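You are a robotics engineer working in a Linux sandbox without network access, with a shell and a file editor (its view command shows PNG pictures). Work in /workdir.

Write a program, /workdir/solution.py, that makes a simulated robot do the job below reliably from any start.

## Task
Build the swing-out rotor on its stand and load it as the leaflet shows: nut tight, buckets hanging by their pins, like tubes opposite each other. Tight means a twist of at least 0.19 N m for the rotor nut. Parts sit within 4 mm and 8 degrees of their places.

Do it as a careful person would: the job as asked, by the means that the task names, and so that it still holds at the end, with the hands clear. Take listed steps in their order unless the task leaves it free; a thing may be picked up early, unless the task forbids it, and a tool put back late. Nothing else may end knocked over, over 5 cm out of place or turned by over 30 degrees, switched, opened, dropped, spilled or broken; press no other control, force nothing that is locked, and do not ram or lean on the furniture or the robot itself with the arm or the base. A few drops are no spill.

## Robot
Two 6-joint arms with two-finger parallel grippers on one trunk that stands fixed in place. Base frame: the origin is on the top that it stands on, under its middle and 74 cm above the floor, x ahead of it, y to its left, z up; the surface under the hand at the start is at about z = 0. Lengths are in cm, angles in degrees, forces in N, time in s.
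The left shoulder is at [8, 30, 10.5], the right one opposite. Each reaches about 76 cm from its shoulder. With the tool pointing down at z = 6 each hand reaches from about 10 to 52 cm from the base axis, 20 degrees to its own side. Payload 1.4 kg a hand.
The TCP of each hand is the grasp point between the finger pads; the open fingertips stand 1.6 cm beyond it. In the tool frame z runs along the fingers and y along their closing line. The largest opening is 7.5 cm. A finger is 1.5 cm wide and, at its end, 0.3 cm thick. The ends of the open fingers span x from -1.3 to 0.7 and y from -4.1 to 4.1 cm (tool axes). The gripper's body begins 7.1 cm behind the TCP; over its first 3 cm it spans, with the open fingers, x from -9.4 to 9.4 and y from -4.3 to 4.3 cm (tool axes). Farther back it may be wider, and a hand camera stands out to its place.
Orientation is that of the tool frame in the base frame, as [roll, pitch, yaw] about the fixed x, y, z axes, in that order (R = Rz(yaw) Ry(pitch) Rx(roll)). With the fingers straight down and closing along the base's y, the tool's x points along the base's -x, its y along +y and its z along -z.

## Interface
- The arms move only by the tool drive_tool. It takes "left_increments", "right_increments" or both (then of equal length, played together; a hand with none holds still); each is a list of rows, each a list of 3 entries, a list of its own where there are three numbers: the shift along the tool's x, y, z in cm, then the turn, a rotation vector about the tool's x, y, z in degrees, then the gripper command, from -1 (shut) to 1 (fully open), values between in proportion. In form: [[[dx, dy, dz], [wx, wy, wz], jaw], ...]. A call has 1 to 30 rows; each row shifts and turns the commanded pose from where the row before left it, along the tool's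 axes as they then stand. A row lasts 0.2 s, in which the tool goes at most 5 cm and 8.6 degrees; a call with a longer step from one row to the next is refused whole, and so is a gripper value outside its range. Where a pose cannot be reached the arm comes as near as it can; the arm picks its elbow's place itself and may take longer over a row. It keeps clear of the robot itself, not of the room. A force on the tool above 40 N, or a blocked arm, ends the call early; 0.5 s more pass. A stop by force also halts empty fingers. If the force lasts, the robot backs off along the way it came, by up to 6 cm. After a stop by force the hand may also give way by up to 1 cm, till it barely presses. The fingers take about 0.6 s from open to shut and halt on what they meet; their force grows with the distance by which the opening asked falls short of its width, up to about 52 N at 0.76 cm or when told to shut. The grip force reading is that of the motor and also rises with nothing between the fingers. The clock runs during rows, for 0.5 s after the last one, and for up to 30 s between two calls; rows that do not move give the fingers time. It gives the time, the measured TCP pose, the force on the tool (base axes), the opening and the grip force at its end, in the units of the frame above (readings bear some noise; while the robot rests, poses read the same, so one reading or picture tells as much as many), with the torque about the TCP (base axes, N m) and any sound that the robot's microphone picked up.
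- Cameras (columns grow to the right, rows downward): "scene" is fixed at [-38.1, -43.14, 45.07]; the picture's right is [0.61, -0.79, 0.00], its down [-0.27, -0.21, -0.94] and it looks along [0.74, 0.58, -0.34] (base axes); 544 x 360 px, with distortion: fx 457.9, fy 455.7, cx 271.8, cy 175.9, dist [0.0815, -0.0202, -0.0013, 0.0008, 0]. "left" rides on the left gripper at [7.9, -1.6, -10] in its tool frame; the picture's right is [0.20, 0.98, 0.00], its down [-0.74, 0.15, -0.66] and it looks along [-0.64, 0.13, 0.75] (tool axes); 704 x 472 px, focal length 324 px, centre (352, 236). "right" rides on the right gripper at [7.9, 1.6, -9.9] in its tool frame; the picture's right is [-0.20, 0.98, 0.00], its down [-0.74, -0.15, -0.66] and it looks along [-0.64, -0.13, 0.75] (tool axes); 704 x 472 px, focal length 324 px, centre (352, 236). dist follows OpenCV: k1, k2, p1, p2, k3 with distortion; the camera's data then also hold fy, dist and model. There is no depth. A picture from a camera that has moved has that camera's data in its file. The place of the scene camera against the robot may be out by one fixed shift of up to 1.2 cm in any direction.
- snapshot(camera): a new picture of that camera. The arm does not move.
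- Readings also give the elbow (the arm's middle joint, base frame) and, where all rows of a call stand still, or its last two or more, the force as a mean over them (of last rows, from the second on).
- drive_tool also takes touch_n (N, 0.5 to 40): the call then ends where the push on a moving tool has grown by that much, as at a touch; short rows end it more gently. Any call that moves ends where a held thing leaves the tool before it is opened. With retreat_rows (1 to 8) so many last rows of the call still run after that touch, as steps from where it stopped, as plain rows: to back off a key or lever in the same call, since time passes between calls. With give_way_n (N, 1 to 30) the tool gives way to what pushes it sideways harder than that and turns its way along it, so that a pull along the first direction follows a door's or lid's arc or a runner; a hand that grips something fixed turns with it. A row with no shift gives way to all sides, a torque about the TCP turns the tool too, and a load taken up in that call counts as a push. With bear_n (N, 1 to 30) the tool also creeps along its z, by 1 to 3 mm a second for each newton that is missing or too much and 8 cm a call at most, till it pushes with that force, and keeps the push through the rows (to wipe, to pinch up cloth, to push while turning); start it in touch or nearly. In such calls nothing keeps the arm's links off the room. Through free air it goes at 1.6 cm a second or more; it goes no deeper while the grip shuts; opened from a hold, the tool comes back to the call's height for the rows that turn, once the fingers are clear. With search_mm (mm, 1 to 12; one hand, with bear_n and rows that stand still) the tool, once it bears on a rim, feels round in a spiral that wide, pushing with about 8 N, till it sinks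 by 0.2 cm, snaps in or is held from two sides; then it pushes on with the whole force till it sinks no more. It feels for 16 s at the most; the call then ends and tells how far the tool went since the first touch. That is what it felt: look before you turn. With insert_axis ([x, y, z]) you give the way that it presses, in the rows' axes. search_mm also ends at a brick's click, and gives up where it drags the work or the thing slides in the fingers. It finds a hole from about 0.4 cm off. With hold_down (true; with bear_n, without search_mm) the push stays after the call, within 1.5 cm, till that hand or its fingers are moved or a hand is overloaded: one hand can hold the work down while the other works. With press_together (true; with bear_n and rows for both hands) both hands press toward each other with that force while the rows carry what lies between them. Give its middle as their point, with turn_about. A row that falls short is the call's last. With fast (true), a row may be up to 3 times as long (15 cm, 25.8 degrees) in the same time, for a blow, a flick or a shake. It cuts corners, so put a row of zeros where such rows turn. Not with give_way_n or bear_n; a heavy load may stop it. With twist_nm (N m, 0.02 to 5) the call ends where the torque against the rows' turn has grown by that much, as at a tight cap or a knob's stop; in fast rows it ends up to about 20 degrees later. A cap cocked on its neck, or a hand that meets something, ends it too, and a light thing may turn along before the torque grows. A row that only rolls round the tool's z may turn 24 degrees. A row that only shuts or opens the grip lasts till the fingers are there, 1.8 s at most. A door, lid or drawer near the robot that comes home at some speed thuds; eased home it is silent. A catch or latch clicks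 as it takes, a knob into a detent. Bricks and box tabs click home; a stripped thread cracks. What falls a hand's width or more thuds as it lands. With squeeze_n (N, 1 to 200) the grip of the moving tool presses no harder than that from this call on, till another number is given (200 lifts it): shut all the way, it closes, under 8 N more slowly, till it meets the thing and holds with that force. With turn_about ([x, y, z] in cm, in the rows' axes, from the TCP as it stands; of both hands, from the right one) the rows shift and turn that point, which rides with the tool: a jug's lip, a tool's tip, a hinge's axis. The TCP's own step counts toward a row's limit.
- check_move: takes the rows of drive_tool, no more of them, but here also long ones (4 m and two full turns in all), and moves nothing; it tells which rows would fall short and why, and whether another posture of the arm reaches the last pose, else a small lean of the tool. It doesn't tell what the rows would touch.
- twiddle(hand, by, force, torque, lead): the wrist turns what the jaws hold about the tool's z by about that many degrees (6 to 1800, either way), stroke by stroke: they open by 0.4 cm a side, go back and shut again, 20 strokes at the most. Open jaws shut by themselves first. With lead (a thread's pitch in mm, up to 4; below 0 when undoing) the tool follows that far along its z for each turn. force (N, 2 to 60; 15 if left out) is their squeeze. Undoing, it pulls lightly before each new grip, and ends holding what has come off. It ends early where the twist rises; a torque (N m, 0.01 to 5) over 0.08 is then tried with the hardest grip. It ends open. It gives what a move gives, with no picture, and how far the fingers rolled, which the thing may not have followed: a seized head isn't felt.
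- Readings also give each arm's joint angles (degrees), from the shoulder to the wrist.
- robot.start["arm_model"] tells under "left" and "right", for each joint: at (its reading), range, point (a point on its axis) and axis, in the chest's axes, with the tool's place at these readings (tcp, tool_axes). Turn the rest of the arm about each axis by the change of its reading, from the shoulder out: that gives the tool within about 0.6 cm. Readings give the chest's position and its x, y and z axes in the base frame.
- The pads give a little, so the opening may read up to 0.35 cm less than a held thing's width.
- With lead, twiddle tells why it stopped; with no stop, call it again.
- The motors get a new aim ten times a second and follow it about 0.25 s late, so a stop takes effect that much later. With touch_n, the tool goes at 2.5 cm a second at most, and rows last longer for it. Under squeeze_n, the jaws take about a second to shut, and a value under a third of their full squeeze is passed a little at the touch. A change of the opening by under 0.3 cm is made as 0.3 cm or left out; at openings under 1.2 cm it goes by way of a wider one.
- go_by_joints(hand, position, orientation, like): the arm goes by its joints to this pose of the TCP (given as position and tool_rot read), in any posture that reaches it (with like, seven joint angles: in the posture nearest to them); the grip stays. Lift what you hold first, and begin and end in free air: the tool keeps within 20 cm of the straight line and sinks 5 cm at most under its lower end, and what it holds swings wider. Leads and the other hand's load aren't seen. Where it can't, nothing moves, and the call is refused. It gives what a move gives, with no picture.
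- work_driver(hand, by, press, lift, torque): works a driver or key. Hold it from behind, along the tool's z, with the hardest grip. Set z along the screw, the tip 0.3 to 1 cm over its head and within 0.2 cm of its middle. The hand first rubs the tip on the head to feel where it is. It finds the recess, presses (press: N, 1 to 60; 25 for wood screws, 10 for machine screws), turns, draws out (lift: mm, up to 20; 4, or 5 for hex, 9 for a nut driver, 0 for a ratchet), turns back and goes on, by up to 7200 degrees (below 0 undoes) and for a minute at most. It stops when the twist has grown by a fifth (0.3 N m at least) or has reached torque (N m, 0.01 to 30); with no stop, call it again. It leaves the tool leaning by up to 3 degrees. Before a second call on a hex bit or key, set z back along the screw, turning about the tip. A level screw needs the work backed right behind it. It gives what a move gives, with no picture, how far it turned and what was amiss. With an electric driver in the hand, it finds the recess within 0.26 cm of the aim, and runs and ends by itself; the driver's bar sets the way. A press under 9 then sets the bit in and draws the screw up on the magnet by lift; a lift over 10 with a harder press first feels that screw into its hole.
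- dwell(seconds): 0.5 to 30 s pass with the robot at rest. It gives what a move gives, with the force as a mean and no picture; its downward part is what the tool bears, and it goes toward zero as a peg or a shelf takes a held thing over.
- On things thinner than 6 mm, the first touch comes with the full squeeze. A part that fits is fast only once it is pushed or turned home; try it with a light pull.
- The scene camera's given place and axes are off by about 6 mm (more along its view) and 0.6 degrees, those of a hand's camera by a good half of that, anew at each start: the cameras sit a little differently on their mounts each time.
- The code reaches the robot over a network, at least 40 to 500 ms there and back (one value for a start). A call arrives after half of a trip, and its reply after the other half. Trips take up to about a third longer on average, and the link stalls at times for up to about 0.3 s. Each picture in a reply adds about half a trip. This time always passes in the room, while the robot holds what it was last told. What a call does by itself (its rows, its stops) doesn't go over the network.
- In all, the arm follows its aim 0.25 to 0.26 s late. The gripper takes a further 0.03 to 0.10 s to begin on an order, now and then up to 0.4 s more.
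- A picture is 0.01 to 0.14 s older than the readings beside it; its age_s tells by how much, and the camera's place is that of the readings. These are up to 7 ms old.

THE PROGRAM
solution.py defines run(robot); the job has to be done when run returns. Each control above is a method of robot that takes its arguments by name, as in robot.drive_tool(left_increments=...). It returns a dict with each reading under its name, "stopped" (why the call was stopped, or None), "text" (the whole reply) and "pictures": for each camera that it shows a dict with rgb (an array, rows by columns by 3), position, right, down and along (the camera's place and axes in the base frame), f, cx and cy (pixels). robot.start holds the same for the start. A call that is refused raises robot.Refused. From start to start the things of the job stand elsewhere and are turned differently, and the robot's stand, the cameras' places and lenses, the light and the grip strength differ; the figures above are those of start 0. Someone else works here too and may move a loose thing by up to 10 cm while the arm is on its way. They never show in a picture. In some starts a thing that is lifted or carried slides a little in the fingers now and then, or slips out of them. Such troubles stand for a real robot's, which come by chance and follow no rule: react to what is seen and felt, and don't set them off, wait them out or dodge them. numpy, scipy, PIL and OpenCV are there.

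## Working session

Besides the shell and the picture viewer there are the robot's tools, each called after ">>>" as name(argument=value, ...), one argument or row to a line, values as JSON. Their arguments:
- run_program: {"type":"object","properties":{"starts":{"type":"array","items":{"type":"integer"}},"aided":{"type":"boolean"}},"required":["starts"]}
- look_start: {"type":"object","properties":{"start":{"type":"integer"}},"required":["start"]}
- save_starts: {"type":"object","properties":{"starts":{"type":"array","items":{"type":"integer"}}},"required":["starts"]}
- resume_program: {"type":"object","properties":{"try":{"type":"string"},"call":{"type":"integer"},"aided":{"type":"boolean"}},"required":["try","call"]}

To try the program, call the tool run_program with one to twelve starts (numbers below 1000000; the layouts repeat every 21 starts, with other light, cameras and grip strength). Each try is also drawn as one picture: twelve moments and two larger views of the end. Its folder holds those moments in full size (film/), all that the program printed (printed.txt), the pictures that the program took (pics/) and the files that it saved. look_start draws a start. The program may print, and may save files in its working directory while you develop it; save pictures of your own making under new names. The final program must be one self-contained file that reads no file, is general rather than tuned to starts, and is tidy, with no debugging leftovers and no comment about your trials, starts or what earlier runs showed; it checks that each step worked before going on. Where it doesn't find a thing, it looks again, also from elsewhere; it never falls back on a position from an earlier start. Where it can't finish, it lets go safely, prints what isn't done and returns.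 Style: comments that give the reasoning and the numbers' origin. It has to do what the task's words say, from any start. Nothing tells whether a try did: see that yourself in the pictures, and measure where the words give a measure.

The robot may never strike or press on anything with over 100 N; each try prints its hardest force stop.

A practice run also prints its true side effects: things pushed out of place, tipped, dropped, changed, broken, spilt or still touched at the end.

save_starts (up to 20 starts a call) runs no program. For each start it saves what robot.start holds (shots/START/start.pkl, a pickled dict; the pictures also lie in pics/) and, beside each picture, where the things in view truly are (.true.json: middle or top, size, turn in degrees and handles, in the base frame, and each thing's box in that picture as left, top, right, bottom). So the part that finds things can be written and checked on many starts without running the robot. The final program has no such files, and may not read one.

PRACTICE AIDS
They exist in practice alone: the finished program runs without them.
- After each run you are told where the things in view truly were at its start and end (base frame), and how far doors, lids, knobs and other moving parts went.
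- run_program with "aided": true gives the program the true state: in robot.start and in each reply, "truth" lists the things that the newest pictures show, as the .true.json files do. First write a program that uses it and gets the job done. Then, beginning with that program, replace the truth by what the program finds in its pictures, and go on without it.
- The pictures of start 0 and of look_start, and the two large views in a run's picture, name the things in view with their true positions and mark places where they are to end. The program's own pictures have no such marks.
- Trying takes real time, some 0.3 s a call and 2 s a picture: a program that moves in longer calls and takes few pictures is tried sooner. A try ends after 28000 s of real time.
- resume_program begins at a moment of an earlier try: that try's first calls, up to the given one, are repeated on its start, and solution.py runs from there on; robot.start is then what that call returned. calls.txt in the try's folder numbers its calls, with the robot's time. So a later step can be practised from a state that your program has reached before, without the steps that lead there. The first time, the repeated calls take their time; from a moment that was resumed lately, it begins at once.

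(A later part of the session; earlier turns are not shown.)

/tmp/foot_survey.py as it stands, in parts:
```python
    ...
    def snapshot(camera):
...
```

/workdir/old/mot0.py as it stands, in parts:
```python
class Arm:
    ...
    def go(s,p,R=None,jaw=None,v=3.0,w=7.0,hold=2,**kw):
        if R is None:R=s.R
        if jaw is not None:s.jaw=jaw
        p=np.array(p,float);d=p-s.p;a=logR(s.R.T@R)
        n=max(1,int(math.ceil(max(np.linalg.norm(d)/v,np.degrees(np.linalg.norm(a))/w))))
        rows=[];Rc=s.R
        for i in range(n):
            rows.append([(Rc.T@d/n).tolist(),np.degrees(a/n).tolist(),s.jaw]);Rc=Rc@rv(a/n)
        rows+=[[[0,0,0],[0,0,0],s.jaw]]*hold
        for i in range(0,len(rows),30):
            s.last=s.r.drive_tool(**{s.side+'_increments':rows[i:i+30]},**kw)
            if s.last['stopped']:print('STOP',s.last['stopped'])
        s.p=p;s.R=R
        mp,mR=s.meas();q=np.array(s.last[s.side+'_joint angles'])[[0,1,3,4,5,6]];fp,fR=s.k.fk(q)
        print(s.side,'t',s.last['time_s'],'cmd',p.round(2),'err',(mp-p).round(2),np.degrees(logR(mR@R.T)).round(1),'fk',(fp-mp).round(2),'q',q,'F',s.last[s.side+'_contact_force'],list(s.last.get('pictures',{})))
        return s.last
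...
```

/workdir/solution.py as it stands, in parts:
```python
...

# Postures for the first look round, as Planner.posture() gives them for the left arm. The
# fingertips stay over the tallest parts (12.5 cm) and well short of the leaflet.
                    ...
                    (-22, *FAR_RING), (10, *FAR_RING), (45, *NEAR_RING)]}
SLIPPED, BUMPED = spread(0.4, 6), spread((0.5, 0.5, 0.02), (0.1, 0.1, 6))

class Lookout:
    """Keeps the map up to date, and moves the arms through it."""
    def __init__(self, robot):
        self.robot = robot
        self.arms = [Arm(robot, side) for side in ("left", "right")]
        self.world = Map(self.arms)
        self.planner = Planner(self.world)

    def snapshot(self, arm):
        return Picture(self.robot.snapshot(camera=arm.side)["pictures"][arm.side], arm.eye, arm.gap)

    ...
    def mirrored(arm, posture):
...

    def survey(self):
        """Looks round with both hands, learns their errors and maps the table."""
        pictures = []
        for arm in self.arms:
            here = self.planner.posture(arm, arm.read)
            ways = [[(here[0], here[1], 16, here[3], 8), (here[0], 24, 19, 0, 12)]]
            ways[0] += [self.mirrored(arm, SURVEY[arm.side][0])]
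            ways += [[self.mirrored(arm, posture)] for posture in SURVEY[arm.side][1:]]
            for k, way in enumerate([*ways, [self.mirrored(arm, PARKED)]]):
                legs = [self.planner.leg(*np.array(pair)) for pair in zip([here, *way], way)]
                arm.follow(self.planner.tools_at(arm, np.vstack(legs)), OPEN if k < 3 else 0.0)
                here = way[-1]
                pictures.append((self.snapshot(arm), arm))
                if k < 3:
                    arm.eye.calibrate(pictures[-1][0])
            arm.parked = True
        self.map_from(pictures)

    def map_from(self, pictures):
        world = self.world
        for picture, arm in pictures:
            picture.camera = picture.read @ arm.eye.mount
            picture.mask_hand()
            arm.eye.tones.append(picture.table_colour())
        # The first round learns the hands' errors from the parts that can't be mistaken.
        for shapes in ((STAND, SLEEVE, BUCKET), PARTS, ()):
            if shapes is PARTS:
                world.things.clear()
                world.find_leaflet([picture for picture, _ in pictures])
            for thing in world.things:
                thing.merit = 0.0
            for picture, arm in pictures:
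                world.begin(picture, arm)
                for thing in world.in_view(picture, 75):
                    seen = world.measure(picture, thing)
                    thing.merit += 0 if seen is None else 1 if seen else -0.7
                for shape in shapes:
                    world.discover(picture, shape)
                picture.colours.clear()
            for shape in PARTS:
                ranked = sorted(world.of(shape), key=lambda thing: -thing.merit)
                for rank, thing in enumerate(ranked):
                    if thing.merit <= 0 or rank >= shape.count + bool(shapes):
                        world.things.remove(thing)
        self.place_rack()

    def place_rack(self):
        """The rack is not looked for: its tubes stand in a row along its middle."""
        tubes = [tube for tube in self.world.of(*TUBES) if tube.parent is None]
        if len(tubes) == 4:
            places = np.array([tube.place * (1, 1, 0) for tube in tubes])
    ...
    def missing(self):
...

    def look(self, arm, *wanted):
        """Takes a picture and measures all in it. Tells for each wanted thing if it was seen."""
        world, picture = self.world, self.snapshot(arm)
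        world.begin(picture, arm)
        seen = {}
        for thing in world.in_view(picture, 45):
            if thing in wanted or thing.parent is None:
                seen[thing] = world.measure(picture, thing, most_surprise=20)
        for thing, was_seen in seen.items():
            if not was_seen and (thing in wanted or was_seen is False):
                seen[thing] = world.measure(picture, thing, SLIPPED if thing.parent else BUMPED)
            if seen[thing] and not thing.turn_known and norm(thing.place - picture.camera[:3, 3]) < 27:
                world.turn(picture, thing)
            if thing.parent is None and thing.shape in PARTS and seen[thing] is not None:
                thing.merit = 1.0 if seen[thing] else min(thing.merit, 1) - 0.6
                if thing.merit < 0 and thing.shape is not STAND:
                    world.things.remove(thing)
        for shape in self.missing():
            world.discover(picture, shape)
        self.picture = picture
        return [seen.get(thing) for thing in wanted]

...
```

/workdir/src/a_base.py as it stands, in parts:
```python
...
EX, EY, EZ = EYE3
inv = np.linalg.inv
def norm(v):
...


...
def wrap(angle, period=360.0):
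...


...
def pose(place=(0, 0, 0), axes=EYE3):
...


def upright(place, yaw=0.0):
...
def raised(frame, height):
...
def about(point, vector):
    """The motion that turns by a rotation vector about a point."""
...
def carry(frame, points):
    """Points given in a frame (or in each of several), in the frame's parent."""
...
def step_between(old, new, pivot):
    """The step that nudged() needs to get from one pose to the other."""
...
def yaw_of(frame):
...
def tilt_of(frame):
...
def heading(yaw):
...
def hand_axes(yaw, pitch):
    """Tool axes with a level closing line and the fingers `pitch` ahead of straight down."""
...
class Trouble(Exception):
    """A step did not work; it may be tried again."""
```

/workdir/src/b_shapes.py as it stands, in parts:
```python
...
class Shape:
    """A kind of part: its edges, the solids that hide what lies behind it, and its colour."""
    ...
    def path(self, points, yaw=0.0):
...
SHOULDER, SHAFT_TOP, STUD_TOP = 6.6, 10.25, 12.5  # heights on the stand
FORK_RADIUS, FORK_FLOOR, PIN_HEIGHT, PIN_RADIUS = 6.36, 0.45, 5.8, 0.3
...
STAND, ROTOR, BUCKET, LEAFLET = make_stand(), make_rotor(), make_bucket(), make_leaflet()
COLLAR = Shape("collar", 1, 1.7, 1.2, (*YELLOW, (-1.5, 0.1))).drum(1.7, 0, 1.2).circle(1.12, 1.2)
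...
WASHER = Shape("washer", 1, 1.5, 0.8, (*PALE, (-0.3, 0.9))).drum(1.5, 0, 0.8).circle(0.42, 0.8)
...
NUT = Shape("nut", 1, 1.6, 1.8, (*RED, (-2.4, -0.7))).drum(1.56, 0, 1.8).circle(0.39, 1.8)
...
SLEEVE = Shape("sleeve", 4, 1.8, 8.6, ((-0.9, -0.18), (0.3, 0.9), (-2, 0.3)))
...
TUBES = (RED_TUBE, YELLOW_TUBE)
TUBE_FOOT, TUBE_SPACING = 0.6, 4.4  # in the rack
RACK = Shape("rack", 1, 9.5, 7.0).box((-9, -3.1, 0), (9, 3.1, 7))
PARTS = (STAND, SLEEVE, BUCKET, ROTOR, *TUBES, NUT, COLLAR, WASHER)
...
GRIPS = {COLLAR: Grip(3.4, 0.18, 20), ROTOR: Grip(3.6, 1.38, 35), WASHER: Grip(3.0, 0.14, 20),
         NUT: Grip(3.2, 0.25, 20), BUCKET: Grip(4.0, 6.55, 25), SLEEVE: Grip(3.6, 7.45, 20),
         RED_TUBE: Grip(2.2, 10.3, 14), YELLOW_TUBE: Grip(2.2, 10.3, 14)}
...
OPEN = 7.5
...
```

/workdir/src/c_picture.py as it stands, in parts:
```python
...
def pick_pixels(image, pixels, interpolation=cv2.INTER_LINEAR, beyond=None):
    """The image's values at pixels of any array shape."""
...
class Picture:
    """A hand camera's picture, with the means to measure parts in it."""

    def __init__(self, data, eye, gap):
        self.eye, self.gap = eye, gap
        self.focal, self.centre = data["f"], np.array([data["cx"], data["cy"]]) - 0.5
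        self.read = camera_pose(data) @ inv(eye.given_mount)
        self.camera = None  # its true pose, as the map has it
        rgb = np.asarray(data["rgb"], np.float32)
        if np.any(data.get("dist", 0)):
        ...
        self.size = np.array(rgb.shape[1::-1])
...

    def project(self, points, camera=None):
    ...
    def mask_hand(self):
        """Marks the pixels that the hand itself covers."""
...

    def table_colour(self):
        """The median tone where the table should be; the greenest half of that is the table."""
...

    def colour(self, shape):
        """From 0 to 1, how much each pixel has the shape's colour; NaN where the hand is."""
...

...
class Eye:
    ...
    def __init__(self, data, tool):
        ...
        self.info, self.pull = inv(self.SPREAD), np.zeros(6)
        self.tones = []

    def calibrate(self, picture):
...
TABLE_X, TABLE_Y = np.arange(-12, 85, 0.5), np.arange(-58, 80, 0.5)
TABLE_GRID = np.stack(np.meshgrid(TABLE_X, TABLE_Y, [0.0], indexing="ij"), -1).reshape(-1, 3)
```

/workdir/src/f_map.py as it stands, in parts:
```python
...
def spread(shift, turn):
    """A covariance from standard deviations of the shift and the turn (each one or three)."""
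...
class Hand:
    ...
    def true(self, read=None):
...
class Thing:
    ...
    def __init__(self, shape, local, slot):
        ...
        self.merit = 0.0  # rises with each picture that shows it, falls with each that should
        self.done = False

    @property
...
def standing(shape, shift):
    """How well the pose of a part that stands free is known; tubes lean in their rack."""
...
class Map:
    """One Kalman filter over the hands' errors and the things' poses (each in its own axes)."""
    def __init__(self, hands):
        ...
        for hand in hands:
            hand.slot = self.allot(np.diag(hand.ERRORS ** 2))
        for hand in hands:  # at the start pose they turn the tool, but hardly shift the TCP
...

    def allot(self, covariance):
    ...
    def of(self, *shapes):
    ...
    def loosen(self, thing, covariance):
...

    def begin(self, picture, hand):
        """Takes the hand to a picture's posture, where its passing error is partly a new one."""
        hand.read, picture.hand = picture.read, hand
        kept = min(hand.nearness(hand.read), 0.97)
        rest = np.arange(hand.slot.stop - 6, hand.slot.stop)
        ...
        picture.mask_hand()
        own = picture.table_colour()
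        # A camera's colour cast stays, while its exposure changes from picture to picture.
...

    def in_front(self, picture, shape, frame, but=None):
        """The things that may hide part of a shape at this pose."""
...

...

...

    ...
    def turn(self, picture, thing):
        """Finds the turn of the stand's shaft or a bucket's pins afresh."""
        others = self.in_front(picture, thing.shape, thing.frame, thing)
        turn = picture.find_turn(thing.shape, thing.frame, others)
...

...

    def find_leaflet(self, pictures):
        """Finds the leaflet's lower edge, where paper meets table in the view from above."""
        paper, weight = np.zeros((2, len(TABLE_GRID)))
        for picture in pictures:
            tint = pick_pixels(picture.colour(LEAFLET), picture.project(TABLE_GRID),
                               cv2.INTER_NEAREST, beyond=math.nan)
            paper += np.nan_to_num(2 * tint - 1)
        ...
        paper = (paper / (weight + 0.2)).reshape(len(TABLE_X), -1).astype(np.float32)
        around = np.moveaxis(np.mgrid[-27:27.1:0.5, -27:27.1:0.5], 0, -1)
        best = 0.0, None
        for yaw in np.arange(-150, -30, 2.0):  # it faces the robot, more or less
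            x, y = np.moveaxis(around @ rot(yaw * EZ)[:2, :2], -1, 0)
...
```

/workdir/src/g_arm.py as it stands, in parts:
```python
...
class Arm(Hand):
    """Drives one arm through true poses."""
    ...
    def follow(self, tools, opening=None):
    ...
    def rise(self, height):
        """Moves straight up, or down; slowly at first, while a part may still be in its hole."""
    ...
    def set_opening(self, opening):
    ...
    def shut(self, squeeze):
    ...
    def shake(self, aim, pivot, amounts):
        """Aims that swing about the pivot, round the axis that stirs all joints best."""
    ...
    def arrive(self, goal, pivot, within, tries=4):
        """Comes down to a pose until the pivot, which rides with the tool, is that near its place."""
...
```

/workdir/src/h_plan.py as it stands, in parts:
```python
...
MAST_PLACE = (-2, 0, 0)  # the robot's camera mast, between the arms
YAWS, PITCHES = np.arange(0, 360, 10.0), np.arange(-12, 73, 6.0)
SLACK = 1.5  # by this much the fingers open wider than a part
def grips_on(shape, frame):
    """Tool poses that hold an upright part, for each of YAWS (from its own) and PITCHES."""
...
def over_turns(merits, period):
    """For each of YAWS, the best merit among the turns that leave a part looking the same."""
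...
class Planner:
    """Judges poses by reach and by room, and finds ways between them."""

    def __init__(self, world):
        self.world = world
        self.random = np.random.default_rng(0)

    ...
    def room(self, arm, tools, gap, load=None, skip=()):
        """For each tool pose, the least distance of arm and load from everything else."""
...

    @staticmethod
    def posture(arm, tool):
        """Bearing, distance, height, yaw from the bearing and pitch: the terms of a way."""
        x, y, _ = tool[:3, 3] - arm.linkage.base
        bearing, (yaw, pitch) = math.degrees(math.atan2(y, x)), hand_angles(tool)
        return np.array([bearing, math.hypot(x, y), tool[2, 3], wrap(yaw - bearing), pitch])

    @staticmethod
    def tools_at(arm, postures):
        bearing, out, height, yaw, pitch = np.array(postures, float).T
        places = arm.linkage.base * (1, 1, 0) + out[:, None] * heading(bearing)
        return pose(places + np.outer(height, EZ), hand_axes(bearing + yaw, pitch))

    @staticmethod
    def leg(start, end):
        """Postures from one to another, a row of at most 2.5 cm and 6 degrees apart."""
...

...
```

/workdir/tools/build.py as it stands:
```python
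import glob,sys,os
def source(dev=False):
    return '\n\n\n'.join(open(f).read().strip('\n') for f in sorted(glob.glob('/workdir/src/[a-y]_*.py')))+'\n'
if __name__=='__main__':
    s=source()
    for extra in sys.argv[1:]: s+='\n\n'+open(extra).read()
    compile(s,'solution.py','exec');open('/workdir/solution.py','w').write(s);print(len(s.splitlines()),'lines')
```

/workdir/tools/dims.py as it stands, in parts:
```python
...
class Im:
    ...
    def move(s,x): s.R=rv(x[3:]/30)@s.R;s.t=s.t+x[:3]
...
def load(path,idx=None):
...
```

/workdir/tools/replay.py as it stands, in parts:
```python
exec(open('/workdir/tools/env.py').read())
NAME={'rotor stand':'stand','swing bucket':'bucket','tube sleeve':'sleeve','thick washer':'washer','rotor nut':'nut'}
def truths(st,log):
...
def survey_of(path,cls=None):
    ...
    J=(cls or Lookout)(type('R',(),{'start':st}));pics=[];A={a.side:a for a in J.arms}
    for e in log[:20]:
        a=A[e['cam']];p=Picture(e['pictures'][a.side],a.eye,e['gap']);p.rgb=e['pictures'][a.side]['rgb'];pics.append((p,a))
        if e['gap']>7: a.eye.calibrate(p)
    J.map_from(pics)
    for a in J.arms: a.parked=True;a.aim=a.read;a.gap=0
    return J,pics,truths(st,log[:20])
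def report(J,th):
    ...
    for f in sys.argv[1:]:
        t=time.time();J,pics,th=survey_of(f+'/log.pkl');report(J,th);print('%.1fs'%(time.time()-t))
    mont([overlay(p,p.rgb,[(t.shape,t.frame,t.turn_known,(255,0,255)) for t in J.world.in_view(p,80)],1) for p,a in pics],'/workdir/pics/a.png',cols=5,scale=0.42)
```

View /workdir/pics/a.png

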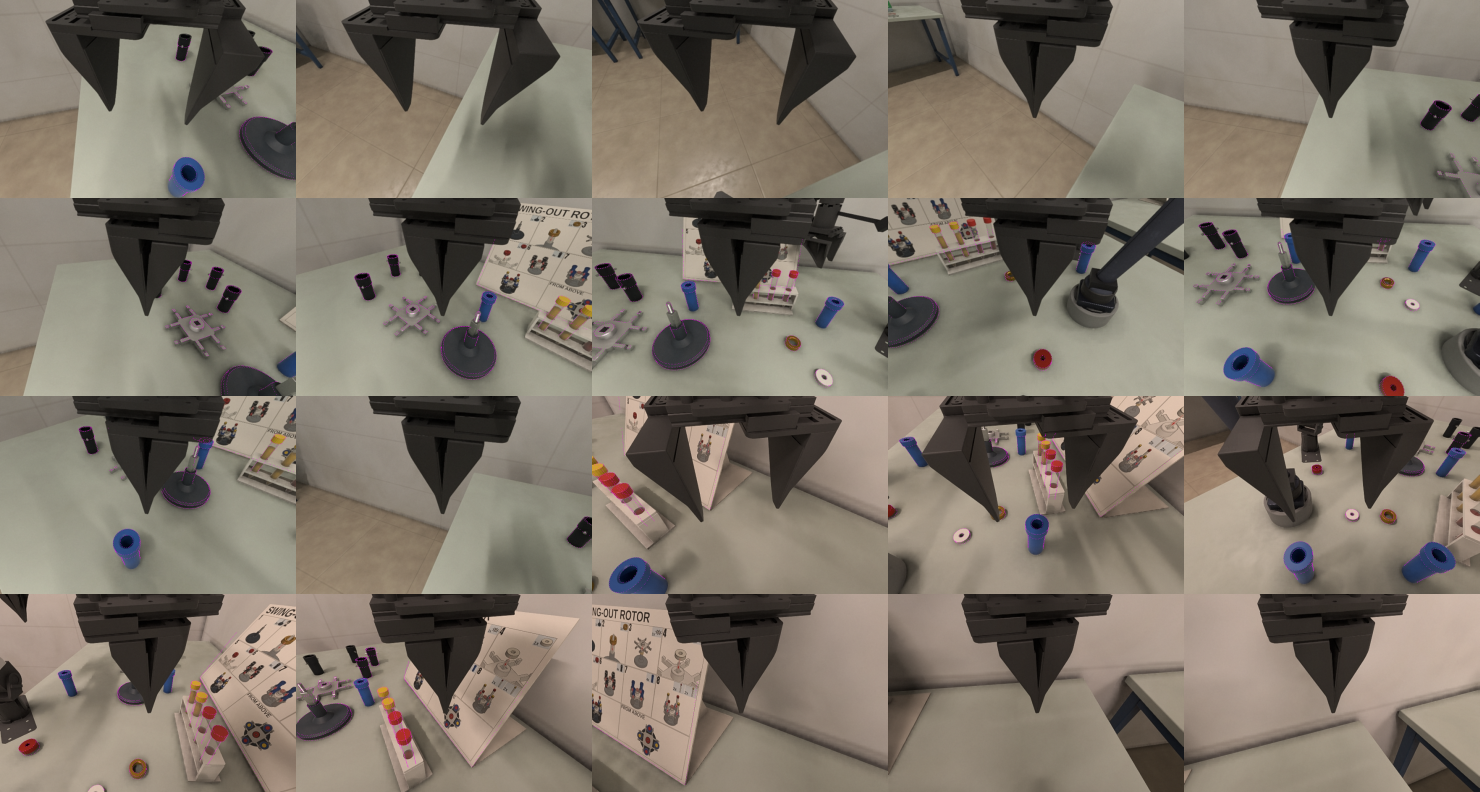

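```bash
cd /workdir; git init -q 2>/dev/null; mv src/j_job.py src/i_look.py; python3 - <<'E'
s=open('src/c_picture.py').read()
a=s.index("    def table_colour(self):");b=s.index("    def colour(self, shape):")
s=s[:a]+'''    def greenest(self):
        """The tint of the greener of the bright pixels: the table's, if it is in view."""
        tones = self.tone[::6, ::6][self.mask[::6, ::6] == 0]
        tones = tones[tones[:, 2] > np.percentile(tones[:, 2], 90) - 0.45]
        green = tones[:, 0] + tones[:, 1]
        return np.median(tones[green <= np.percentile(green, 15) + 0.04, :2], 0)

    def expose(self):
        """A camera's colour cast stays, while its exposure changes from picture to picture."""
        tones = self.tone[::6, ::6][self.mask[::6, ::6] == 0]
        table = norm(tones[:, :2] - self.eye.table_tint) < 0.025
        light = np.median(tones[table, 2]) if table.mean() > 0.03 else np.percentile(tones[:, 2], 70)
        self.table_tone = np.r_[self.eye.table_tint, light]

'''+s[b:]
s=s.replace("        self.tones = []\n","        self.table_tint = None\n")
open('src/c_picture.py','w').write(s)
s=open('src/f_map.py').read()
a=s.index("        own = picture.table_colour()");b=s.index("    def in_front")
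s=s[:a]+"        picture.expose()\n\n"+s[b:]
a=s.index("    def find_leaflet");b=s.index("        around = np.moveaxis")
s=s[:a]+'''    @staticmethod
    def from_above(pictures, shape):
        """For each spot of the table, from -1 to 1, how often it has the shape's colour."""
        votes, voters = np.zeros((2, len(TABLE_GRID)))
        for picture in pictures:
            tint = pick_pixels(picture.colour(shape), picture.project(TABLE_GRID),
                               cv2.INTER_NEAREST, beyond=math.nan)
            votes += np.nan_to_num(2 * tint - 1)
            voters += np.isfinite(tint)
        return np.float32(votes / (voters + 0.2)).reshape(len(TABLE_X), -1)

    def find_leaflet(self, pictures):
        """Finds the leaflet's lower edge, where paper meets table in the view from above."""
        paper = self.from_above(pictures, LEAFLET)
'''+s[b:]
s=s.replace("np.arange(-150, -30, 2.0):  # it faces the robot, more or less","np.arange(-180, 0, 2.0):  # it faces the robot's side of the table")
s=s.replace("        self.done = False\n","        self.seat = None  # where it was put, once that is done\n")
open('src/f_map.py','w').write(s)
s=open('src/b_shapes.py').read()
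s=s.replace("RACK = Shape(","TABLE = Shape(\"table\", 1, 0.0, 0.0, ((-0.04, 0.022), (-0.045, 0.035), (-0.7, 0.5)))\nRACK = Shape(")
open('src/b_shapes.py','w').write(s)

s=open('src/i_look.py').read()
a=s.index("# Postures for the first look round");b=s.index("SLIPPED, BUMPED")
s=s[:a]+'''# Postures for looking round, as Planner.posture() gives them for the left arm. On the near ring
# the fingertips stay over the tallest parts (12.5 cm) and well short of the leaflet.
NEAR_RING, FAR_RING, PARKED = (17, 16.5, 0, 4), (27, 21, 0, 14), (55, 21, 22, 0, 18)
NEAR_BEARINGS = {"left": (-15, -50, -85, 20, 60, 105), "right": (0, -45, -90, -20, 45)}
FAR_BEARINGS = {"left": (75, 42, 12, -18, -50), "right": (10, -22, -55)}
'''+s[b:]
a=s.index("    def survey(self):");b=s.index("        # The first round learns")
s=s[:a]+'''    def survey(self):
        """Looks round with both hands, learns their errors and maps the table."""
        pictures = []
        for arm in self.arms:  # nothing is known yet, so straight up and in, then along the ring
            here = self.planner.posture(arm, arm.read)
            way = [here, (here[0], here[1], 16, here[3], 8), (here[0], 24, 19, 0, 12)]
            for k, posture in enumerate([*((b, *NEAR_RING) for b in NEAR_BEARINGS[arm.side]), PARKED]):
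                way.append(self.mirrored(arm, posture))
                legs = [self.planner.leg(*np.array(pair)) for pair in zip(way, way[1:])]
                arm.follow(self.planner.tools_at(arm, np.vstack(legs)), OPEN if k < 3 else 0.0)
                way = way[-1:]
                pictures.append(self.snapshot(arm))
                if k < 3:
                    arm.eye.calibrate(pictures[-1])
            arm.parked = True
        self.map_from(pictures)
        for arm in self.arms:
            for bearing in FAR_BEARINGS[arm.side]:
                goal = self.planner.tools_at(arm, [self.mirrored(arm, (bearing, *FAR_RING))])
                if self.planner.room(arm, goal, 0.0)[0] > 3:
                    self.move(arm, goal[0])
                    pictures.append(self.snapshot(arm))
        self.map_from(pictures)

    def map_from(self, pictures):
        """Makes the map afresh from these pictures."""
        world = self.world = self.planner.world = Map(self.arms)
        postures = [arm.read for arm in self.arms]
        for arm in self.arms:
            own = [picture for picture in pictures if picture.hand is arm]
            for picture in own:
                picture.mask_hand()
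            tints = sorted((picture.greenest() for picture in own), key=sum)
            arm.eye.table_tint = np.median(tints[:len(tints) * 2 // 3], 0)
'''+s[b:]
s=s.replace("world.find_leaflet([picture for picture, _ in pictures])","world.find_leaflet(pictures)").replace("""            for picture, arm in pictures:
                world.begin(picture, arm)
""","""            for picture in pictures:
                world.begin(picture)
""").replace("""                    thing.merit += 0 if seen is None else 1 if seen else -0.7
""","""                    thing.merit += 0 if seen is None else 1 if seen else -0.7
                    if seen and not shapes:
                        world.turn(picture, thing)
""").replace("""        self.place_rack()

    def place_rack""","""        self.place_rack()
        self.table = world.from_above(pictures, TABLE)
        for arm, read in zip(self.arms, postures):
            arm.read = read

    def place_rack""").replace("world.begin(picture, arm)","world.begin(picture)").replace("[arm.side], arm.eye, arm.gap)","[arm.side], arm)")
s=s.replace("""            if seen[thing] and not thing.turn_known and norm(thing.place - picture.camera[:3, 3]) < 27:
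""","""            if seen[thing] and not thing.seat:
""").replace("self.world = Map(self.arms)\n        self.planner = Planner(self.world)","self.world = self.table = None\n        self.planner = Planner()")
open('src/i_look.py','w').write(s)
s=open('src/h_plan.py').read()
s=s.replace("def __init__(self, world):\n        self.world = world","def __init__(self):\n        self.world = None")
open('src/h_plan.py','w').write(s)
s=open('src/c_picture.py').read()
s=s.replace("""    def __init__(self, data, eye, gap):
        self.eye, self.gap = eye, gap""","""    def __init__(self, data, hand):
        self.hand, self.eye, self.gap = hand, hand.eye, hand.gap""").replace("inv(eye.given_mount)","inv(self.eye.given_mount)")
open('src/c_picture.py','w').write(s)
s=open('src/f_map.py').read()
s=s.replace("def begin(self, picture, hand):","def begin(self, picture):").replace("        hand.read, picture.hand = picture.read, hand\n","        hand = picture.hand\n        hand.read = picture.read\n")
s=s.replace("            hand.slot = self.allot(np.diag(hand.ERRORS ** 2))","            hand.slot, hand.errors = self.allot(np.diag(hand.ERRORS ** 2)), 0 * hand.ERRORS")
s=s.replace('''        """Finds the turn of the stand's shaft or a bucket's pins afresh."""
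''','''        """Finds the turn of the stand's shaft or of a bucket's pins afresh, from near by."""
        near = norm(thing.place - picture.camera[:3, 3]) < (24 if thing.turn_known else 33)
        if thing.shape not in (STAND, BUCKET) or not near:
            return False
''')
open('src/f_map.py','w').write(s)
s=open('tools/replay.py').read()
s=s.replace("p=Picture(e['pictures'][a.side],a.eye,e['gap']);p.rgb=e['pictures'][a.side]['rgb'];pics.append((p,a))","a.gap=e['gap'];p=Picture(e['pictures'][a.side],a);p.rgb=e['pictures'][a.side]['rgb'];pics.append(p)").replace("for p,a in pics]","for p in pics]").replace("log[:20]","[e for e in log if e.get('survey',True)]")
s=s.replace("a.parked=True;a.aim=a.read;a.gap=0","a.parked=True;a.aim=a.read=J.planner.tools_at(a,[J.mirrored(a,PARKED)])[0];a.gap=0")
open('tools/replay.py','w').write(s)
E
cat > src/j_job.py <<'E'
# ---------------------------------------------------------------------------- the job

class Seat(collections.namedtuple("Seat", "parent local entry mouth within")):
    """A place for a part, at `local` in the parent thing's frame (or on the table).

    The part passes over the parent when it is `entry` higher, and begins to fit at `mouth`
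    higher, where it should be `within` that much of the middle.
    """

    @property
    def frame(self):
        """Upright under the mouth, even if the parent is a bucket that hangs a little askew."""
        frame = self.parent.frame @ self.local if self.parent else self.local
        return upright(carry(frame, self.mouth * EZ) - self.mouth * EZ, yaw_of(frame))

    @property
    def chain(self):
        thing, chain = self.parent, []
        while thing:
            chain.append(thing)
            thing = thing.parent
        return chain


ROTOR_LEVEL = SHOULDER + COLLAR.height
WASHER_LEVEL = ROTOR_LEVEL + ROTOR.height
NUT_LEVEL = WASHER_LEVEL + WASHER.height
SLEEVE_FLOOR, TUBE_FLOOR = 0.75, 0.5  # of a sleeve in its bucket, and of a tube in its sleeve
HOVER = 1.4  # the room under a part, or under the fingertips, before they come down


def pick_lift(shape):
    """How high a hand stands over its grip to look, and to draw the part out."""
    return RACK.height + 1 if shape in TUBES else shape.height - GRIPS[shape].floor + HOVER


class Job(Lookout):
    def seats_for(self, shape):
        """The free seats for this kind of part, farthest first, as a hand reaches over the near."""
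        world = self.world
        if shape is BUCKET:
            place = pose((FORK_RADIUS, 0, FORK_FLOOR + PIN_RADIUS - PIN_HEIGHT))
            seats = [Seat(world.of(ROTOR)[0], upright((0, 0, 0), yaw) @ place, 6.3, 1.0, 0.06)
                     for yaw in range(0, 360, 90)]
        elif shape is SLEEVE or shape in TUBES:
            holder, floor, within = ((BUCKET, SLEEVE_FLOOR, 0.06) if shape is SLEEVE
                                     else (SLEEVE, TUBE_FLOOR, 0.15))
            seats = [Seat(thing, pose(floor * EZ), holder.height - floor, holder.height - floor,
                          within) for thing in world.of(holder) if thing.seat]
        else:
            level, mouth, within = {COLLAR: (SHOULDER, SHAFT_TOP, 0.04),
                                    ROTOR: (ROTOR_LEVEL, SHAFT_TOP, 0.03),
                                    WASHER: (WASHER_LEVEL, STUD_TOP, 0.04),
                                    NUT: (NUT_LEVEL, STUD_TOP, 0.04)}[shape]
            seats = [Seat(world.of(STAND)[0], pose(level * EZ), STUD_TOP - level, mouth - level,
                          within)]
        done = [thing for thing in world.of(*(TUBES if shape in TUBES else [shape])) if thing.seat]

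        def allowed(seat):
            # Seats side by side are 9 cm apart, opposite ones 12.7. Like tubes go opposite.
            apart = [(norm(seat.frame[:2, 3] - thing.place[:2]), thing.shape) for thing in done]
            return all(distance > 4 and (shape not in TUBES or (distance > 11) == (other is shape))
                       for distance, other in apart)

        return sorted(filter(allowed, seats), key=self.nearness)

    def nearness(self, seat):
        return -norm(seat.frame[:3, 3] - self.arms[0].linkage.base)

    def merits(self, arm, thing, frame=None, seat=None):
        """The merit of each grip on a part: where it stands or would stand, or in a seat."""
        shape = thing.shape
        frame = seat.frame if seat else thing.frame if frame is None else frame
        lift = seat.entry + HOVER if seat else pick_lift(shape)
        skip = [thing, seat.parent] if seat else [thing, thing.parent]
        return self.planner.merit(arm, grips_on(shape, frame), lift, GRIPS[shape].width + SLACK, skip)

    def free_spots(self, thing):
        """Spots on the table, clear of all else, to set a part down on."""
        radius = thing.shape.radius
        width = int(4 * radius + 8)
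        table = cv2.blur(self.table, (width, width)).ravel()
        spots = TABLE_GRID[(table > -0.1) & (TABLE_GRID % 2 == 0).all(1)]
        for other in self.world.things:
            if other is not thing and other.parent is not self.arms[0] and other.parent is not self.arms[1]:
                low = other.shape.height if other.shape is not LEAFLET else 0
                points = carry(inv(other.frame), spots) * (1, 1, 0) + low / 8 * EZ
                spots = spots[other.shape.distance(points) > radius + 3.5 + 3 * (other.shape is STAND)]
        return spots[norm(spots - MAST_PLACE) > 14 + radius]

    def plan(self, thing, seat):
        """The best arm and grip for a part, and where it goes: to its seat, or first to a spot on
        the table for the other hand or a better grip. Returns merit, arm, grip and seat."""
        period = thing.shape.period if thing.turn_known else 0
        picks = {arm: self.merits(arm, thing) for arm in self.arms}
        ends = {arm: over_turns(self.merits(arm, thing, seat=seat), period) for arm in self.arms}
        if thing.shape not in TUBES:  # the close fits need a view from above
            ends = {arm: np.where(PITCHES <= 42, end, -np.inf) for arm, end in ends.items()}
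        options = [(picks[arm] + ends[arm], 0.0, arm, seat) for arm in self.arms]
        if thing.shape not in TUBES and max(option[0].max() for option in options) < 4:
            last = max(self.arms, key=lambda arm: ends[arm].max())
            spots = self.free_spots(thing)
            for arm in (arm for arm in self.arms if np.isfinite(picks[arm].max())):
                cost = sum((norm(spots - each.linkage.base * (1, 1, 0)) - best) ** 2
                           for each, best in ((last, 28), (arm, 33 + 10 * (arm is last))))
                for _ in range(min(5, len(spots))):
                    spot = spots[cost.argmin()]
                    cost[norm(spots - spot) < 5] = np.inf
                    there = {each: self.merits(each, thing, upright(spot)) for each in {arm, last}}
                    for k in range(int(period // 10) or 1):
                        put, take = (np.roll(there[each], -k, 0) if period else
                                     over_turns(there[each], 0) for each in (arm, last))
                        options.append(((picks[arm] + over_turns(put, period)) / 2,
                                        (take + ends[last]).max() / 2 - 2.5, arm,
                                        Seat(None, upright(spot, YAWS[k]), 0.5, 0.0, 0.5)))
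        merits, rest, arm, target = max(options, key=lambda option: option[0].max() + option[1])
        return merits.max() + rest, arm, np.unravel_index(merits.argmax(), merits.shape), target

    def inspect(self, thing, views):
        """Looks at a thing from close by, from different sides. Tells how often it was seen."""
        seen, used = 0, []
        for _ in range(views):
            top = thing.place + (thing.shape.height + 3) * EZ
            tools = pose(top, hand_axes(YAWS[:, None], PITCHES))
            merits = np.array([self.planner.merit(arm, tools, 1.3, OPEN, ()) for arm in self.arms])
            for yaw in used:
                merits -= 2 * np.exp(-(wrap(YAWS - yaw) / 35) ** 2)[:, None]
            if not np.isfinite(merits.max()):
                break
            arm, yaw, pitch = np.unravel_index(merits.argmax(), merits.shape)
            used.append(YAWS[yaw])
            self.move(self.arms[arm], tools[yaw, pitch], OPEN)
            seen += bool(self.look(self.arms[arm], thing)[0])
        return seen

    def pick(self, arm, thing, grip):
        """Takes a part. Returns False, with empty hand, if it stands otherwise than planned."""
        shape, planned, turn_known = thing.shape, thing.frame, thing.turn_known
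        width, _, squeeze = GRIPS[shape]
        self.move(arm, raised(grips_on(shape, planned)[grip], shape.height - GRIPS[shape].floor + HOVER),
                  width + SLACK)
        if not self.look(arm, thing)[0]:
            raise Trouble(f"the {shape.name} is not where it was")
        change = step_between(planned, thing.frame, thing.place)
        if norm(change[:3]) > 1.2 or (shape.period and abs(change[5]) > 10) or not turn_known:
            return False
        for _ in range(3):
            goal = grips_on(shape, thing.frame)[grip]
            arm.arrive(goal, goal[:3, 3], 0.12, tries=2)
            if self.look(arm, thing)[0] is False:
                raise Trouble(f"the {shape.name} has moved away")
            miss = grips_on(shape, thing.frame)[grip][:3, 3] - arm.true()[:3, 3]
            if norm(miss[:2]) < 0.22 and abs(miss[2]) < 0.12:
                break
        local = inv(arm.true()) @ thing.frame
        arm.shut(squeeze)
        if abs(arm.gap - width + 0.1) > 0.45:
            raise Trouble(f"the fingers missed the {shape.name}")
        # The pads set the part midway between them, and parallel to them.
        held = carry(local, (GRIPS[shape].floor + 0.7) * EZ)
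        local = pose(-held[1] * EY) @ about(held, np.degrees(np.cross(local[:3, 2], EY)
                                                             * -local[1, 2])) @ local
        self.world.put(thing, arm, local, spread((0.06, 0.06, 0.05), (0.7, 0.7, 1.5)))
        arm.load, thing.seat = thing, None
        arm.rise(max(pick_lift(shape), 2.5))
        return True

    def bring(self, arm, seat):
        """Brings the held part over its seat. Returns the turn in which it is to sit there."""
        thing = arm.load
        turns = np.arange(0, 360, thing.shape.period or 10)
        tools = np.array([seat.frame @ upright((0, 0, 0), turn) @ inv(thing.local) for turn in turns])
        merits = self.planner.merit(arm, tools, seat.entry + HOVER, arm.gap + 1.0, [seat.parent])
        if not np.isfinite(merits.max()):
            raise Trouble(f"the {thing.shape.name} cannot be brought to its place in this grip")
        self.move(arm, raised(tools[merits.argmax()], seat.entry + HOVER))
        return upright((0, 0, 0), turns[merits.argmax()])

    def sight(self, arm, seat):
        """Measures the held part and its seat in one picture."""
        self.world.loosen(arm.load, spread(0.01, 0.2))
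        seen = self.look(arm, arm.load, *seat.chain)
        if not seen[0]:
            raise Trouble(f"the {arm.load.shape.name} is not seen in the hand")
        if seat.parent and not any(seen[1:]):
            raise Trouble(f"the {seat.parent.shape.name} is not where it was")

    def line_up(self, arm, seat, turn, height):
        """Holds the part this high over its seat, and corrects until a picture agrees."""
        for _ in range(4):
            wanted = raised(seat.frame @ turn, height)
            arm.arrive(wanted @ inv(arm.load.local), wanted[:3, 3], seat.within)
            self.sight(arm, seat)
            miss = step_between(arm.load.frame, raised(seat.frame @ turn, height), arm.load.place)
            twist = abs(miss[5]) if arm.load.shape.period else 0
            if norm(miss[:2]) < 1.3 * seat.within and norm(miss[3:5]) < 1.5 and twist < 1:
                break

    def height_over(self, arm, seat):
        return arm.load.place[2] - seat.frame[2, 3]

    def lower(self, arm, seat, level):
        """Lowers the held part to a level over its seat. Tells if it got there."""
        start, aim = self.height_over(arm, seat), arm.aim
        for asked in np.linspace(start, level, int((start - level) / 1.3) + 2)[1:]:
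            arm.run([raised(aim, z - start) for z in
                     np.linspace(start + arm.aim[2, 3] - aim[2, 3], asked, 4)[1:]])
            # The arm gives way by 1 cm to 10 N, so a part that is held up is pressed gently.
            for size in (0.1, 0.2, 0.3, None):
                if self.height_over(arm, seat) < asked + 0.22:
                    break
                if size is None:
                    return False
                self.wiggle(arm, seat, size)
        return True

    def wiggle(self, arm, seat, size):
        """Feels round for the hole, rocking the part so that it does not jam."""
        aim, angles = arm.aim, np.arange(12) * 60.0
        rocked = arm.shake(aim, arm.load.place, 1.2 * np.sin(np.radians(angles * 1.5 + 45)))
        arm.run([*(pose(size * heading(angle)) @ each for angle, each in zip(angles, rocked)), aim])

    def insert(self, arm, seat):
        """Puts the held part into its seat."""
        turn = self.bring(arm, seat)
        self.sight(arm, seat)
        if seat.parent is None:
            self.line_up(arm, seat, turn, 0.5)
            self.lower(arm, seat, -0.1)
            return turn
        for _ in range(4):
            if seat.entry > seat.mouth + 1:
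                self.line_up(arm, seat._replace(within=0.12), turn, seat.entry + 0.3)
            self.line_up(arm, seat, turn, seat.mouth + 0.25)
            if arm.load.shape is NUT:
                return turn
            if self.lower(arm, seat, max(seat.mouth - 0.55, 0)) and self.lower(arm, seat, -0.05):
                return turn
            arm.rise(seat.mouth + 0.5 - self.height_over(arm, seat))
            self.sight(arm, seat)
        raise Trouble(f"the {arm.load.shape.name} does not go into its place")

    def let_go(self, arm, seat, turn):
        """Opens, draws back, and checks that the part sits where it should."""
        thing = arm.load
        arm.set_opening(arm.gap + 1.1)
        arm.load = None
        loose = {BUCKET: (2, 2, 1), SLEEVE: 0.7, ROTOR: (0.3, 0.3, 2)}.get(thing.shape, 1.0)
        if seat.parent:
            self.world.put(thing, seat.parent, seat.local @ turn, spread(0.07, loose))
        else:
            self.world.put(thing, None, seat.local @ turn, standing(thing.shape, 0.4))
        arm.rise(thing.shape.height - GRIPS[thing.shape].floor + HOVER)
        if not self.look(arm, thing, *seat.chain)[0]:
            raise Trouble(f"the {thing.shape.name} is not seen in its place")
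        if seat.parent:
            if norm(thing.local[:3, 3] - seat.local[:3, 3]) > 0.35:
                raise Trouble(f"the {thing.shape.name} does not sit right")
            thing.seat = seat

    def fit_one(self, shapes):
        """Brings one part of these kinds to its seat, or a step nearer to it."""
        pairs = [(thing, seat) for shape in shapes for seat in self.seats_for(shape)
                 for thing in self.world.of(shape) if not thing.seat]
        pairs.sort(key=lambda pair: (round(self.nearness(pair[1]), 1),
                                     norm(pair[0].place - self.arms[0].linkage.base)))
        for thing, seat in pairs:
            merit, arm, grip, target = self.plan(thing, seat)
            if np.isfinite(merit):
                break
        else:
            raise Trouble(f"no {shapes[0].name} can be reached")
        if self.pick(arm, thing, grip):
            turn = self.insert(arm, target)
            if thing.shape is NUT and target.parent:
                self.screw(arm, target)
            self.let_go(arm, target, turn)

    def build(self):
        self.survey()
        self.inspect(self.world.of(STAND)[0], 2)
        for shapes in ([COLLAR], [ROTOR], [WASHER], [NUT], [BUCKET], [SLEEVE], TUBES):
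            while sum(not thing.seat for thing in self.world.of(*shapes)):
                self.fit_one(shapes)


def run(robot):
    Job(robot).build()
E
cat > tools/foot.py <<'E'
import pickle,time,traceback,functools
DEV=dict(stop=None)
NAME={'rotor stand':'stand','swing bucket':'bucket','tube sleeve':'sleeve','thick washer':'washer','rotor nut':'nut'}
np.set_printoptions(suppress=True,linewidth=200,precision=2)
_f=open('dev.txt','a');N=dict(calls=0,pics=0,depth=0,t=0)
def L(*a): print('%4d'%N['calls'],' '*N['depth'],*a,file=_f,flush=True)
def _d(x):
    if isinstance(x,Arm): return x.side[0].upper()
    if isinstance(x,Thing): return '%s%s'%(x.shape.name,x.place.round(1))
    if isinstance(x,Seat): return 'seat(%s %s)'%(x.parent.shape.name if x.parent else 'table',x.frame[:3,3].round(1))
    if isinstance(x,Shape): return x.name
    if isinstance(x,np.ndarray): return str(x[:3,3].round(1)) if x.shape==(4,4) else str(x.round(2)) if x.size<8 else '..'
    if isinstance(x,(list,tuple)): return '('+','.join(map(_d,x))+')' if len(x)<7 else '..'
    return '%.2f'%x if isinstance(x,float) else str(x)
def trace(cls,name,post=None):
    f=getattr(cls,name,None)
    if f is None: return
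    def g(self,*a,**k):
        N['depth']+=1;t=time.process_time()
        try: r=f(self,*a,**k)
        except Trouble as e: N['depth']-=1;L(name,*map(_d,a),'!!',e);raise
        N['depth']-=1;L(name,*map(_d,a),'->',_d(r) if r is not None else '',post(self,*a) if post else '',*(['%.1fs'%(time.process_time()-t)] if time.process_time()-t>2 else []));return r
    setattr(cls,name,g)
def _post(self,arm,*a): return 'posture %s'%Planner.posture(arm,arm.true()).round(0)
for n in 'plan inspect insert let_go survey screw recover search fit_one check'.split(): trace(Job,n)
trace(Job,'pick',lambda s,arm,*a:'gap %.2f %s'%(arm.gap,_post(s,arm)));trace(Job,'bring',_post)
def _rel(s,arm,seat,*a):
    m=step_between(seat.frame,arm.load.frame,arm.load.place);return 'rel %s tilt %.1f twist %.1f F %s'%(m[:3].round(2),tilt_of(arm.load.frame),wrap(m[5],arm.load.shape.period or 1e-3),arm.reply[arm.side+'_contact_force'])
for n in 'sight lower wiggle'.split(): trace(Job,n,_rel)
trace(Arm,'arrive',lambda s,goal,pivot,*a:'miss %s'%step_between(s.true(),goal,pivot))
NOTES=[]
def _note(self,p,t,fit,su):
    if isinstance(t,Thing) and fit is not None: NOTES.append((t,fit,su))
Map.note=_note
_look=Lookout.look
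def look(self,arm,*wanted):
    NOTES.clear();before=set(self.world.things);r=_look(self,arm,*wanted)
    out=['%s q%.2f s%.2f x%.0f'%(t.shape.name[:3],f.quality,f.share,su) for t,f,su in NOTES if t in wanted or f.share>0.5 and(f.quality<0.5 or su>20)]
    ch=['%s%s'%('+' if t not in before else '-',_d(t)) for t in before^set(self.world.things)]
    L('look#%d'%(N['pics']-1),arm.side[0],r,' | '.join(out),*ch)
    p=self.picture;pickle.dump(dict(camera=p.camera,mount=arm.eye.mount,gap=p.gap,things=[(t.shape.name,t.frame,t.turn_known,t in wanted) for t in self.world.things],truth=N.get('truth')),open('look%03d.pkl'%(N['pics']-1),'wb'))
    return r
Lookout.look=look
_play=Arm.play
def play(self,*a,**k):
    r=_play(self,*a,**k)
    if r: L('STOP',r,self.reply['text'][:300].replace('\n',' '))
    return r
Arm.play=play
class Proxy:
    def __init__(s,robot): s.r=robot;s.start=robot.start;s.Refused=robot.Refused;s.log=[];s.survey=True
    def __getattr__(s,n):
        f=getattr(s.r,n)
        def g(**k):
            r=f(**k);N['calls']+=1
            if n=='snapshot':
                N['truth']=r.get('truth');cv2.imwrite('p%03d.png'%N['pics'],r['pictures'][k['camera']]['rgb'][...,::-1]);N['pics']+=1
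                if s.survey: r['cam']=k['camera'];r['gap']=[a for a in s.job.arms if a.side==k['camera']][0].gap;s.log.append(r)
            return r
        return g
def save_state(job):
    for a in job.arms: a.robot=None
    robot,job.robot,pic=job.robot,None,job.__dict__.pop('picture',None)
    class P(pickle.Pickler):
        def persistent_id(s,o): return ('S',o.name) if isinstance(o,Shape) else ('C',o.__name__) if isinstance(o,type) and o.__name__ in ('Job','Arm','Eye','Map','Thing','Seat','Planner') else None
    P(open('state%04d.pkl'%N['calls'],'wb')).dump(job)
    job.robot=robot;job.picture=pic
    for a in job.arms: a.robot=robot
def load_state(path,robot):
    class U(pickle.Unpickler):
        def persistent_load(s,k): return globals()[k[1]] if k[0]=='C' else [v for v in globals().values() if isinstance(v,Shape) and v.name==k[1]][0]
    job=U(open(path,'rb')).load();job.robot=robot;N['calls']=int(path[-8:-4])
    for a in job.arms: a.robot=robot
    return job
_fit=Job.fit_one
def fit_one(self,*a):
    save_state(self);L('=== state saved',_d(a));return _fit(self,*a)
Job.fit_one=fit_one
_survey=Job.survey
def survey(self):
    try: _survey(self)
    finally:
        if self.robot.survey: pickle.dump((self.robot.start,self.robot.log),open('log.pkl','wb'));self.robot.survey=False;self.robot.log=[]
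    L(' '.join('%s/%.0f'%(_d(t),t.merit)+('y%.0f'%yaw_of(t.frame) if t.shape.period and t.turn_known else '') for t in self.world.things),[s.name for s in self.missing()])
    L([a.errors[:6].round(1) for a in self.arms])
Job.survey=survey
def main(robot):
    robot.job=Job(robot);robot.job.build()
def run(robot):
    try: main(Proxy(robot))
    except Exception as e:
        L(traceback.format_exc());print('EXC',repr(e))
    L('cpu %.0f'%time.process_time(),'pics',N['pics'])
E
cat > tools/t_plan.py <<'E'
__name__='x';exec(open('/workdir/tools/replay.py').read())
J,pics,th=survey_of(sys.argv[1]+'/log.pkl',Job);report(J,th)
print([(t.shape.name,round(yaw_of(t.frame))) for t in J.world.of(STAND,BUCKET) if t.turn_known])
for shapes in ([COLLAR], [ROTOR], [WASHER], [NUT], [BUCKET], [SLEEVE], TUBES):
    for it in range(12):
        pairs=[(thing, seat) for shape in shapes for seat in J.seats_for(shape) for thing in J.world.of(shape) if not thing.seat]
        if not pairs: break
        pairs.sort(key=lambda pair: (round(J.nearness(pair[1]), 1),norm(pair[0].place - J.arms[0].linkage.base)))
        t0=time.time()
        for thing,seat in pairs:
            m,arm,g,tg=J.plan(thing,seat)
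            if np.isfinite(m): break
        else: print('NONE',shapes[0].name,[(t.place,) for t,_ in pairs]);break
        print(thing.shape.name,thing.place.round(),arm.side,'m %.1f'%m,Planner.posture(arm,grips_on(thing.shape,thing.frame)[g]).round(),'->',tg.frame[:3,3].round(),'%.1fs'%(time.time()-t0))
        J.world.put(thing,tg.parent,tg.local,spread(.1,1));thing.seat=tg if tg.parent else None;thing.turn_known=True
E
python3 tools/t_plan.py runs/008_start11
```

```text
lea [ 57. -17.]/5, sta 0.3/11, sle 0.6/6, buc 1.1/5, buc 0.7/5, buc 1.0/3, buc 1.2/3, rot 0.5/7, sle 0.3/8, yel 0.2/6, yel 0.2/6, sle 0.4/5, red 0.1/6, red 0.1/6, col 0.3/6, was 0.3/5, nut [ 7. 15.]/5, rac [36. -9.]/0 missing ['sleeve']
[]
collar [22. -5. -0.] left m 9.0 [-66.  39.   2.  15.   6.] -> [38. 15.  7.] 0.1s
rotor [50. 28.  0.] left m 9.7 [ -2.  44.   3. -23.   6.] -> [38. 15.  8.] 0.1s
washer [14. -4. -0.] left m 6.7 [-77.  34.   2.  -3.   6.] -> [38. 15. 10.] 0.1s
nut [ 7. 15. -0.] left m 7.5 [-86.  15.   2.  32.   6.] -> [38. 15. 11.] 0.1s
bucket [60. 43. -0.] left m 7.7 [14. 55.  8. -5. 30.] -> [44. 12.  3.] 0.1s
bucket [63. 21.  0.] left m 6.2 [-9. 57.  8. -3. 36.] -> [41. 21.  3.] 0.1s
bucket [74. 25. -0.] left m 2.9 [-4. 68.  8.  5. 54.] -> [28.  2.  0.] 0.2s
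bucket [28.  2.  0.] left m 8.1 [-52.  35.   8.  22.  18.] -> [35. 10.  3.] 0.1s
bucket [75. 37. -0.] left m 2.9 [ 6. 68.  8.  0. 60.] -> [28.  2.  0.] 0.2s
bucket [28.  2.  0.] left m 9.5 [-52.  35.   8.  42.   6.] -> [33. 18.  3.] 0.1s
sleeve [22. 29.  0.] left m 8.7 [-2. 15.  9. 31. 18.] -> [44. 12.  3.] 0.1s
sleeve [48.  8.  0.] left m 8.4 [-27.  47.   9.  -4.  18.] -> [41. 21.  3.] 0.1s
sleeve [ 21. -17.   0.] left m 8.5 [-73.  49.   9.  -3.  24.] -> [35. 10.  3.] 0.1s
yellow tube [41. -4.  1.] left m 5.8 [-45.  48.  13.   0.  30.] -> [44. 12.  4.] 0.1s
red tube [ 35. -11.   1.] left m 5.4 [-55.  49.  13.   8.  36.] -> [41. 21.  4.] 0.1s
red tube [ 32. -14.   1.] left m 6.5 [-60.  50.  13.   4.  36.] -> [35. 10.  4.] 0.1s
```

```bash
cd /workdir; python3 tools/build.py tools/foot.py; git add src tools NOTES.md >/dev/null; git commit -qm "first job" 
```

```text
1793 linesbash: git: command not found
bash: git: command not found
```

>>> run_program(
  starts=[0],
  aided=true,
)

```text
start 0: the program ran to its end; ended at 103 s after 48 calls; force stops 0; side effects: none; picture: runs/009_start0/film.png
truly, at the start (base frame, cm): rotor stand middle [35.1, 18.9, 6.3], turned -13.0 degrees; collar middle [33.8, 2.3, 0.6], turned -135.0 degrees; rotor middle [20.4, 39.6, 1.3], turned 86.0 degrees; thick washer middle [24.2, 21.9, 0.4], turned -73.0 degrees; swing bucket middle [12.7, 56.7, 4.0], turned -167.0 degrees; tube sleeve middle [38.7, 30.3, 4.3], turned 139.0 degrees; yellow tube middle [46.4, -3.7, 6.6], turned -101.0 degrees; swing bucket middle [20.7, 61.7, 4.0], turned -8.0 degrees; tube sleeve middle [18.0, 9.5, 4.3], turned -111.0 degrees; red tube middle [43.9, -16.7, 6.6], turned -101.0 degrees; swing bucket middle [41.5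, 46.6, 4.0], turned -25.0 degrees; tube sleeve middle [35.3, -22.6, 4.3], turned -45.0 degrees; yellow tube middle [45.6, -8.1, 6.6], turned -101.0 degrees; swing bucket middle [42.6, 37.1, 4.0], turned 100.0 degrees; tube sleeve middle [14.9, -14.1, 4.3], turned -22.0 degrees; red tube middle [44.8, -12.4, 6.6], turned -101.0 degrees
truly, at the end (base frame, cm): rotor stand middle [35.1, 18.9, 6.3], turned -13.0 degrees; collar middle [33.8, 2.3, 0.6], turned -135.0 degrees; rotor middle [20.4, 39.6, 1.3], turned 86.0 degrees; thick washer middle [24.2, 21.9, 0.4], turned -73.0 degrees; swing bucket middle [12.7, 56.7, 4.0], turned -167.0 degrees; tube sleeve middle [38.7, 30.3, 4.3], turned 139.0 degrees; yellow tube middle [46.4, -3.7, 6.6], turned -101.0 degrees; swing bucket middle [20.7, 61.7, 4.0], turned -8.0 degrees; tube sleeve middle [18.0, 9.5, 4.3], turned -111.0 degrees; red tube middle [43.9, -16.7, 6.6], turned -101.0 degrees; swing bucket middle [41.5, 46.6, 4.0], turned -25.0 degrees; yellow tube middle [45.6, -8.1, 6.6], turned -101.0 degrees; swing bucket middle [42.6, 37.1, 4.0], turned 100.0 degrees; tube sleeve middle [14.9, -14.1, 4.3], turned -22.0 degrees; red tube middle [44.8, -12.4, 6.6], turned -101.0 degrees; rotor nut middle [20.6, -6.9, 0.9], turned 59.0 degrees
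EXC PicklingError("Can't pickle <class '<run_path>.Linkage'>: import of module '<run_path>' failed")
```

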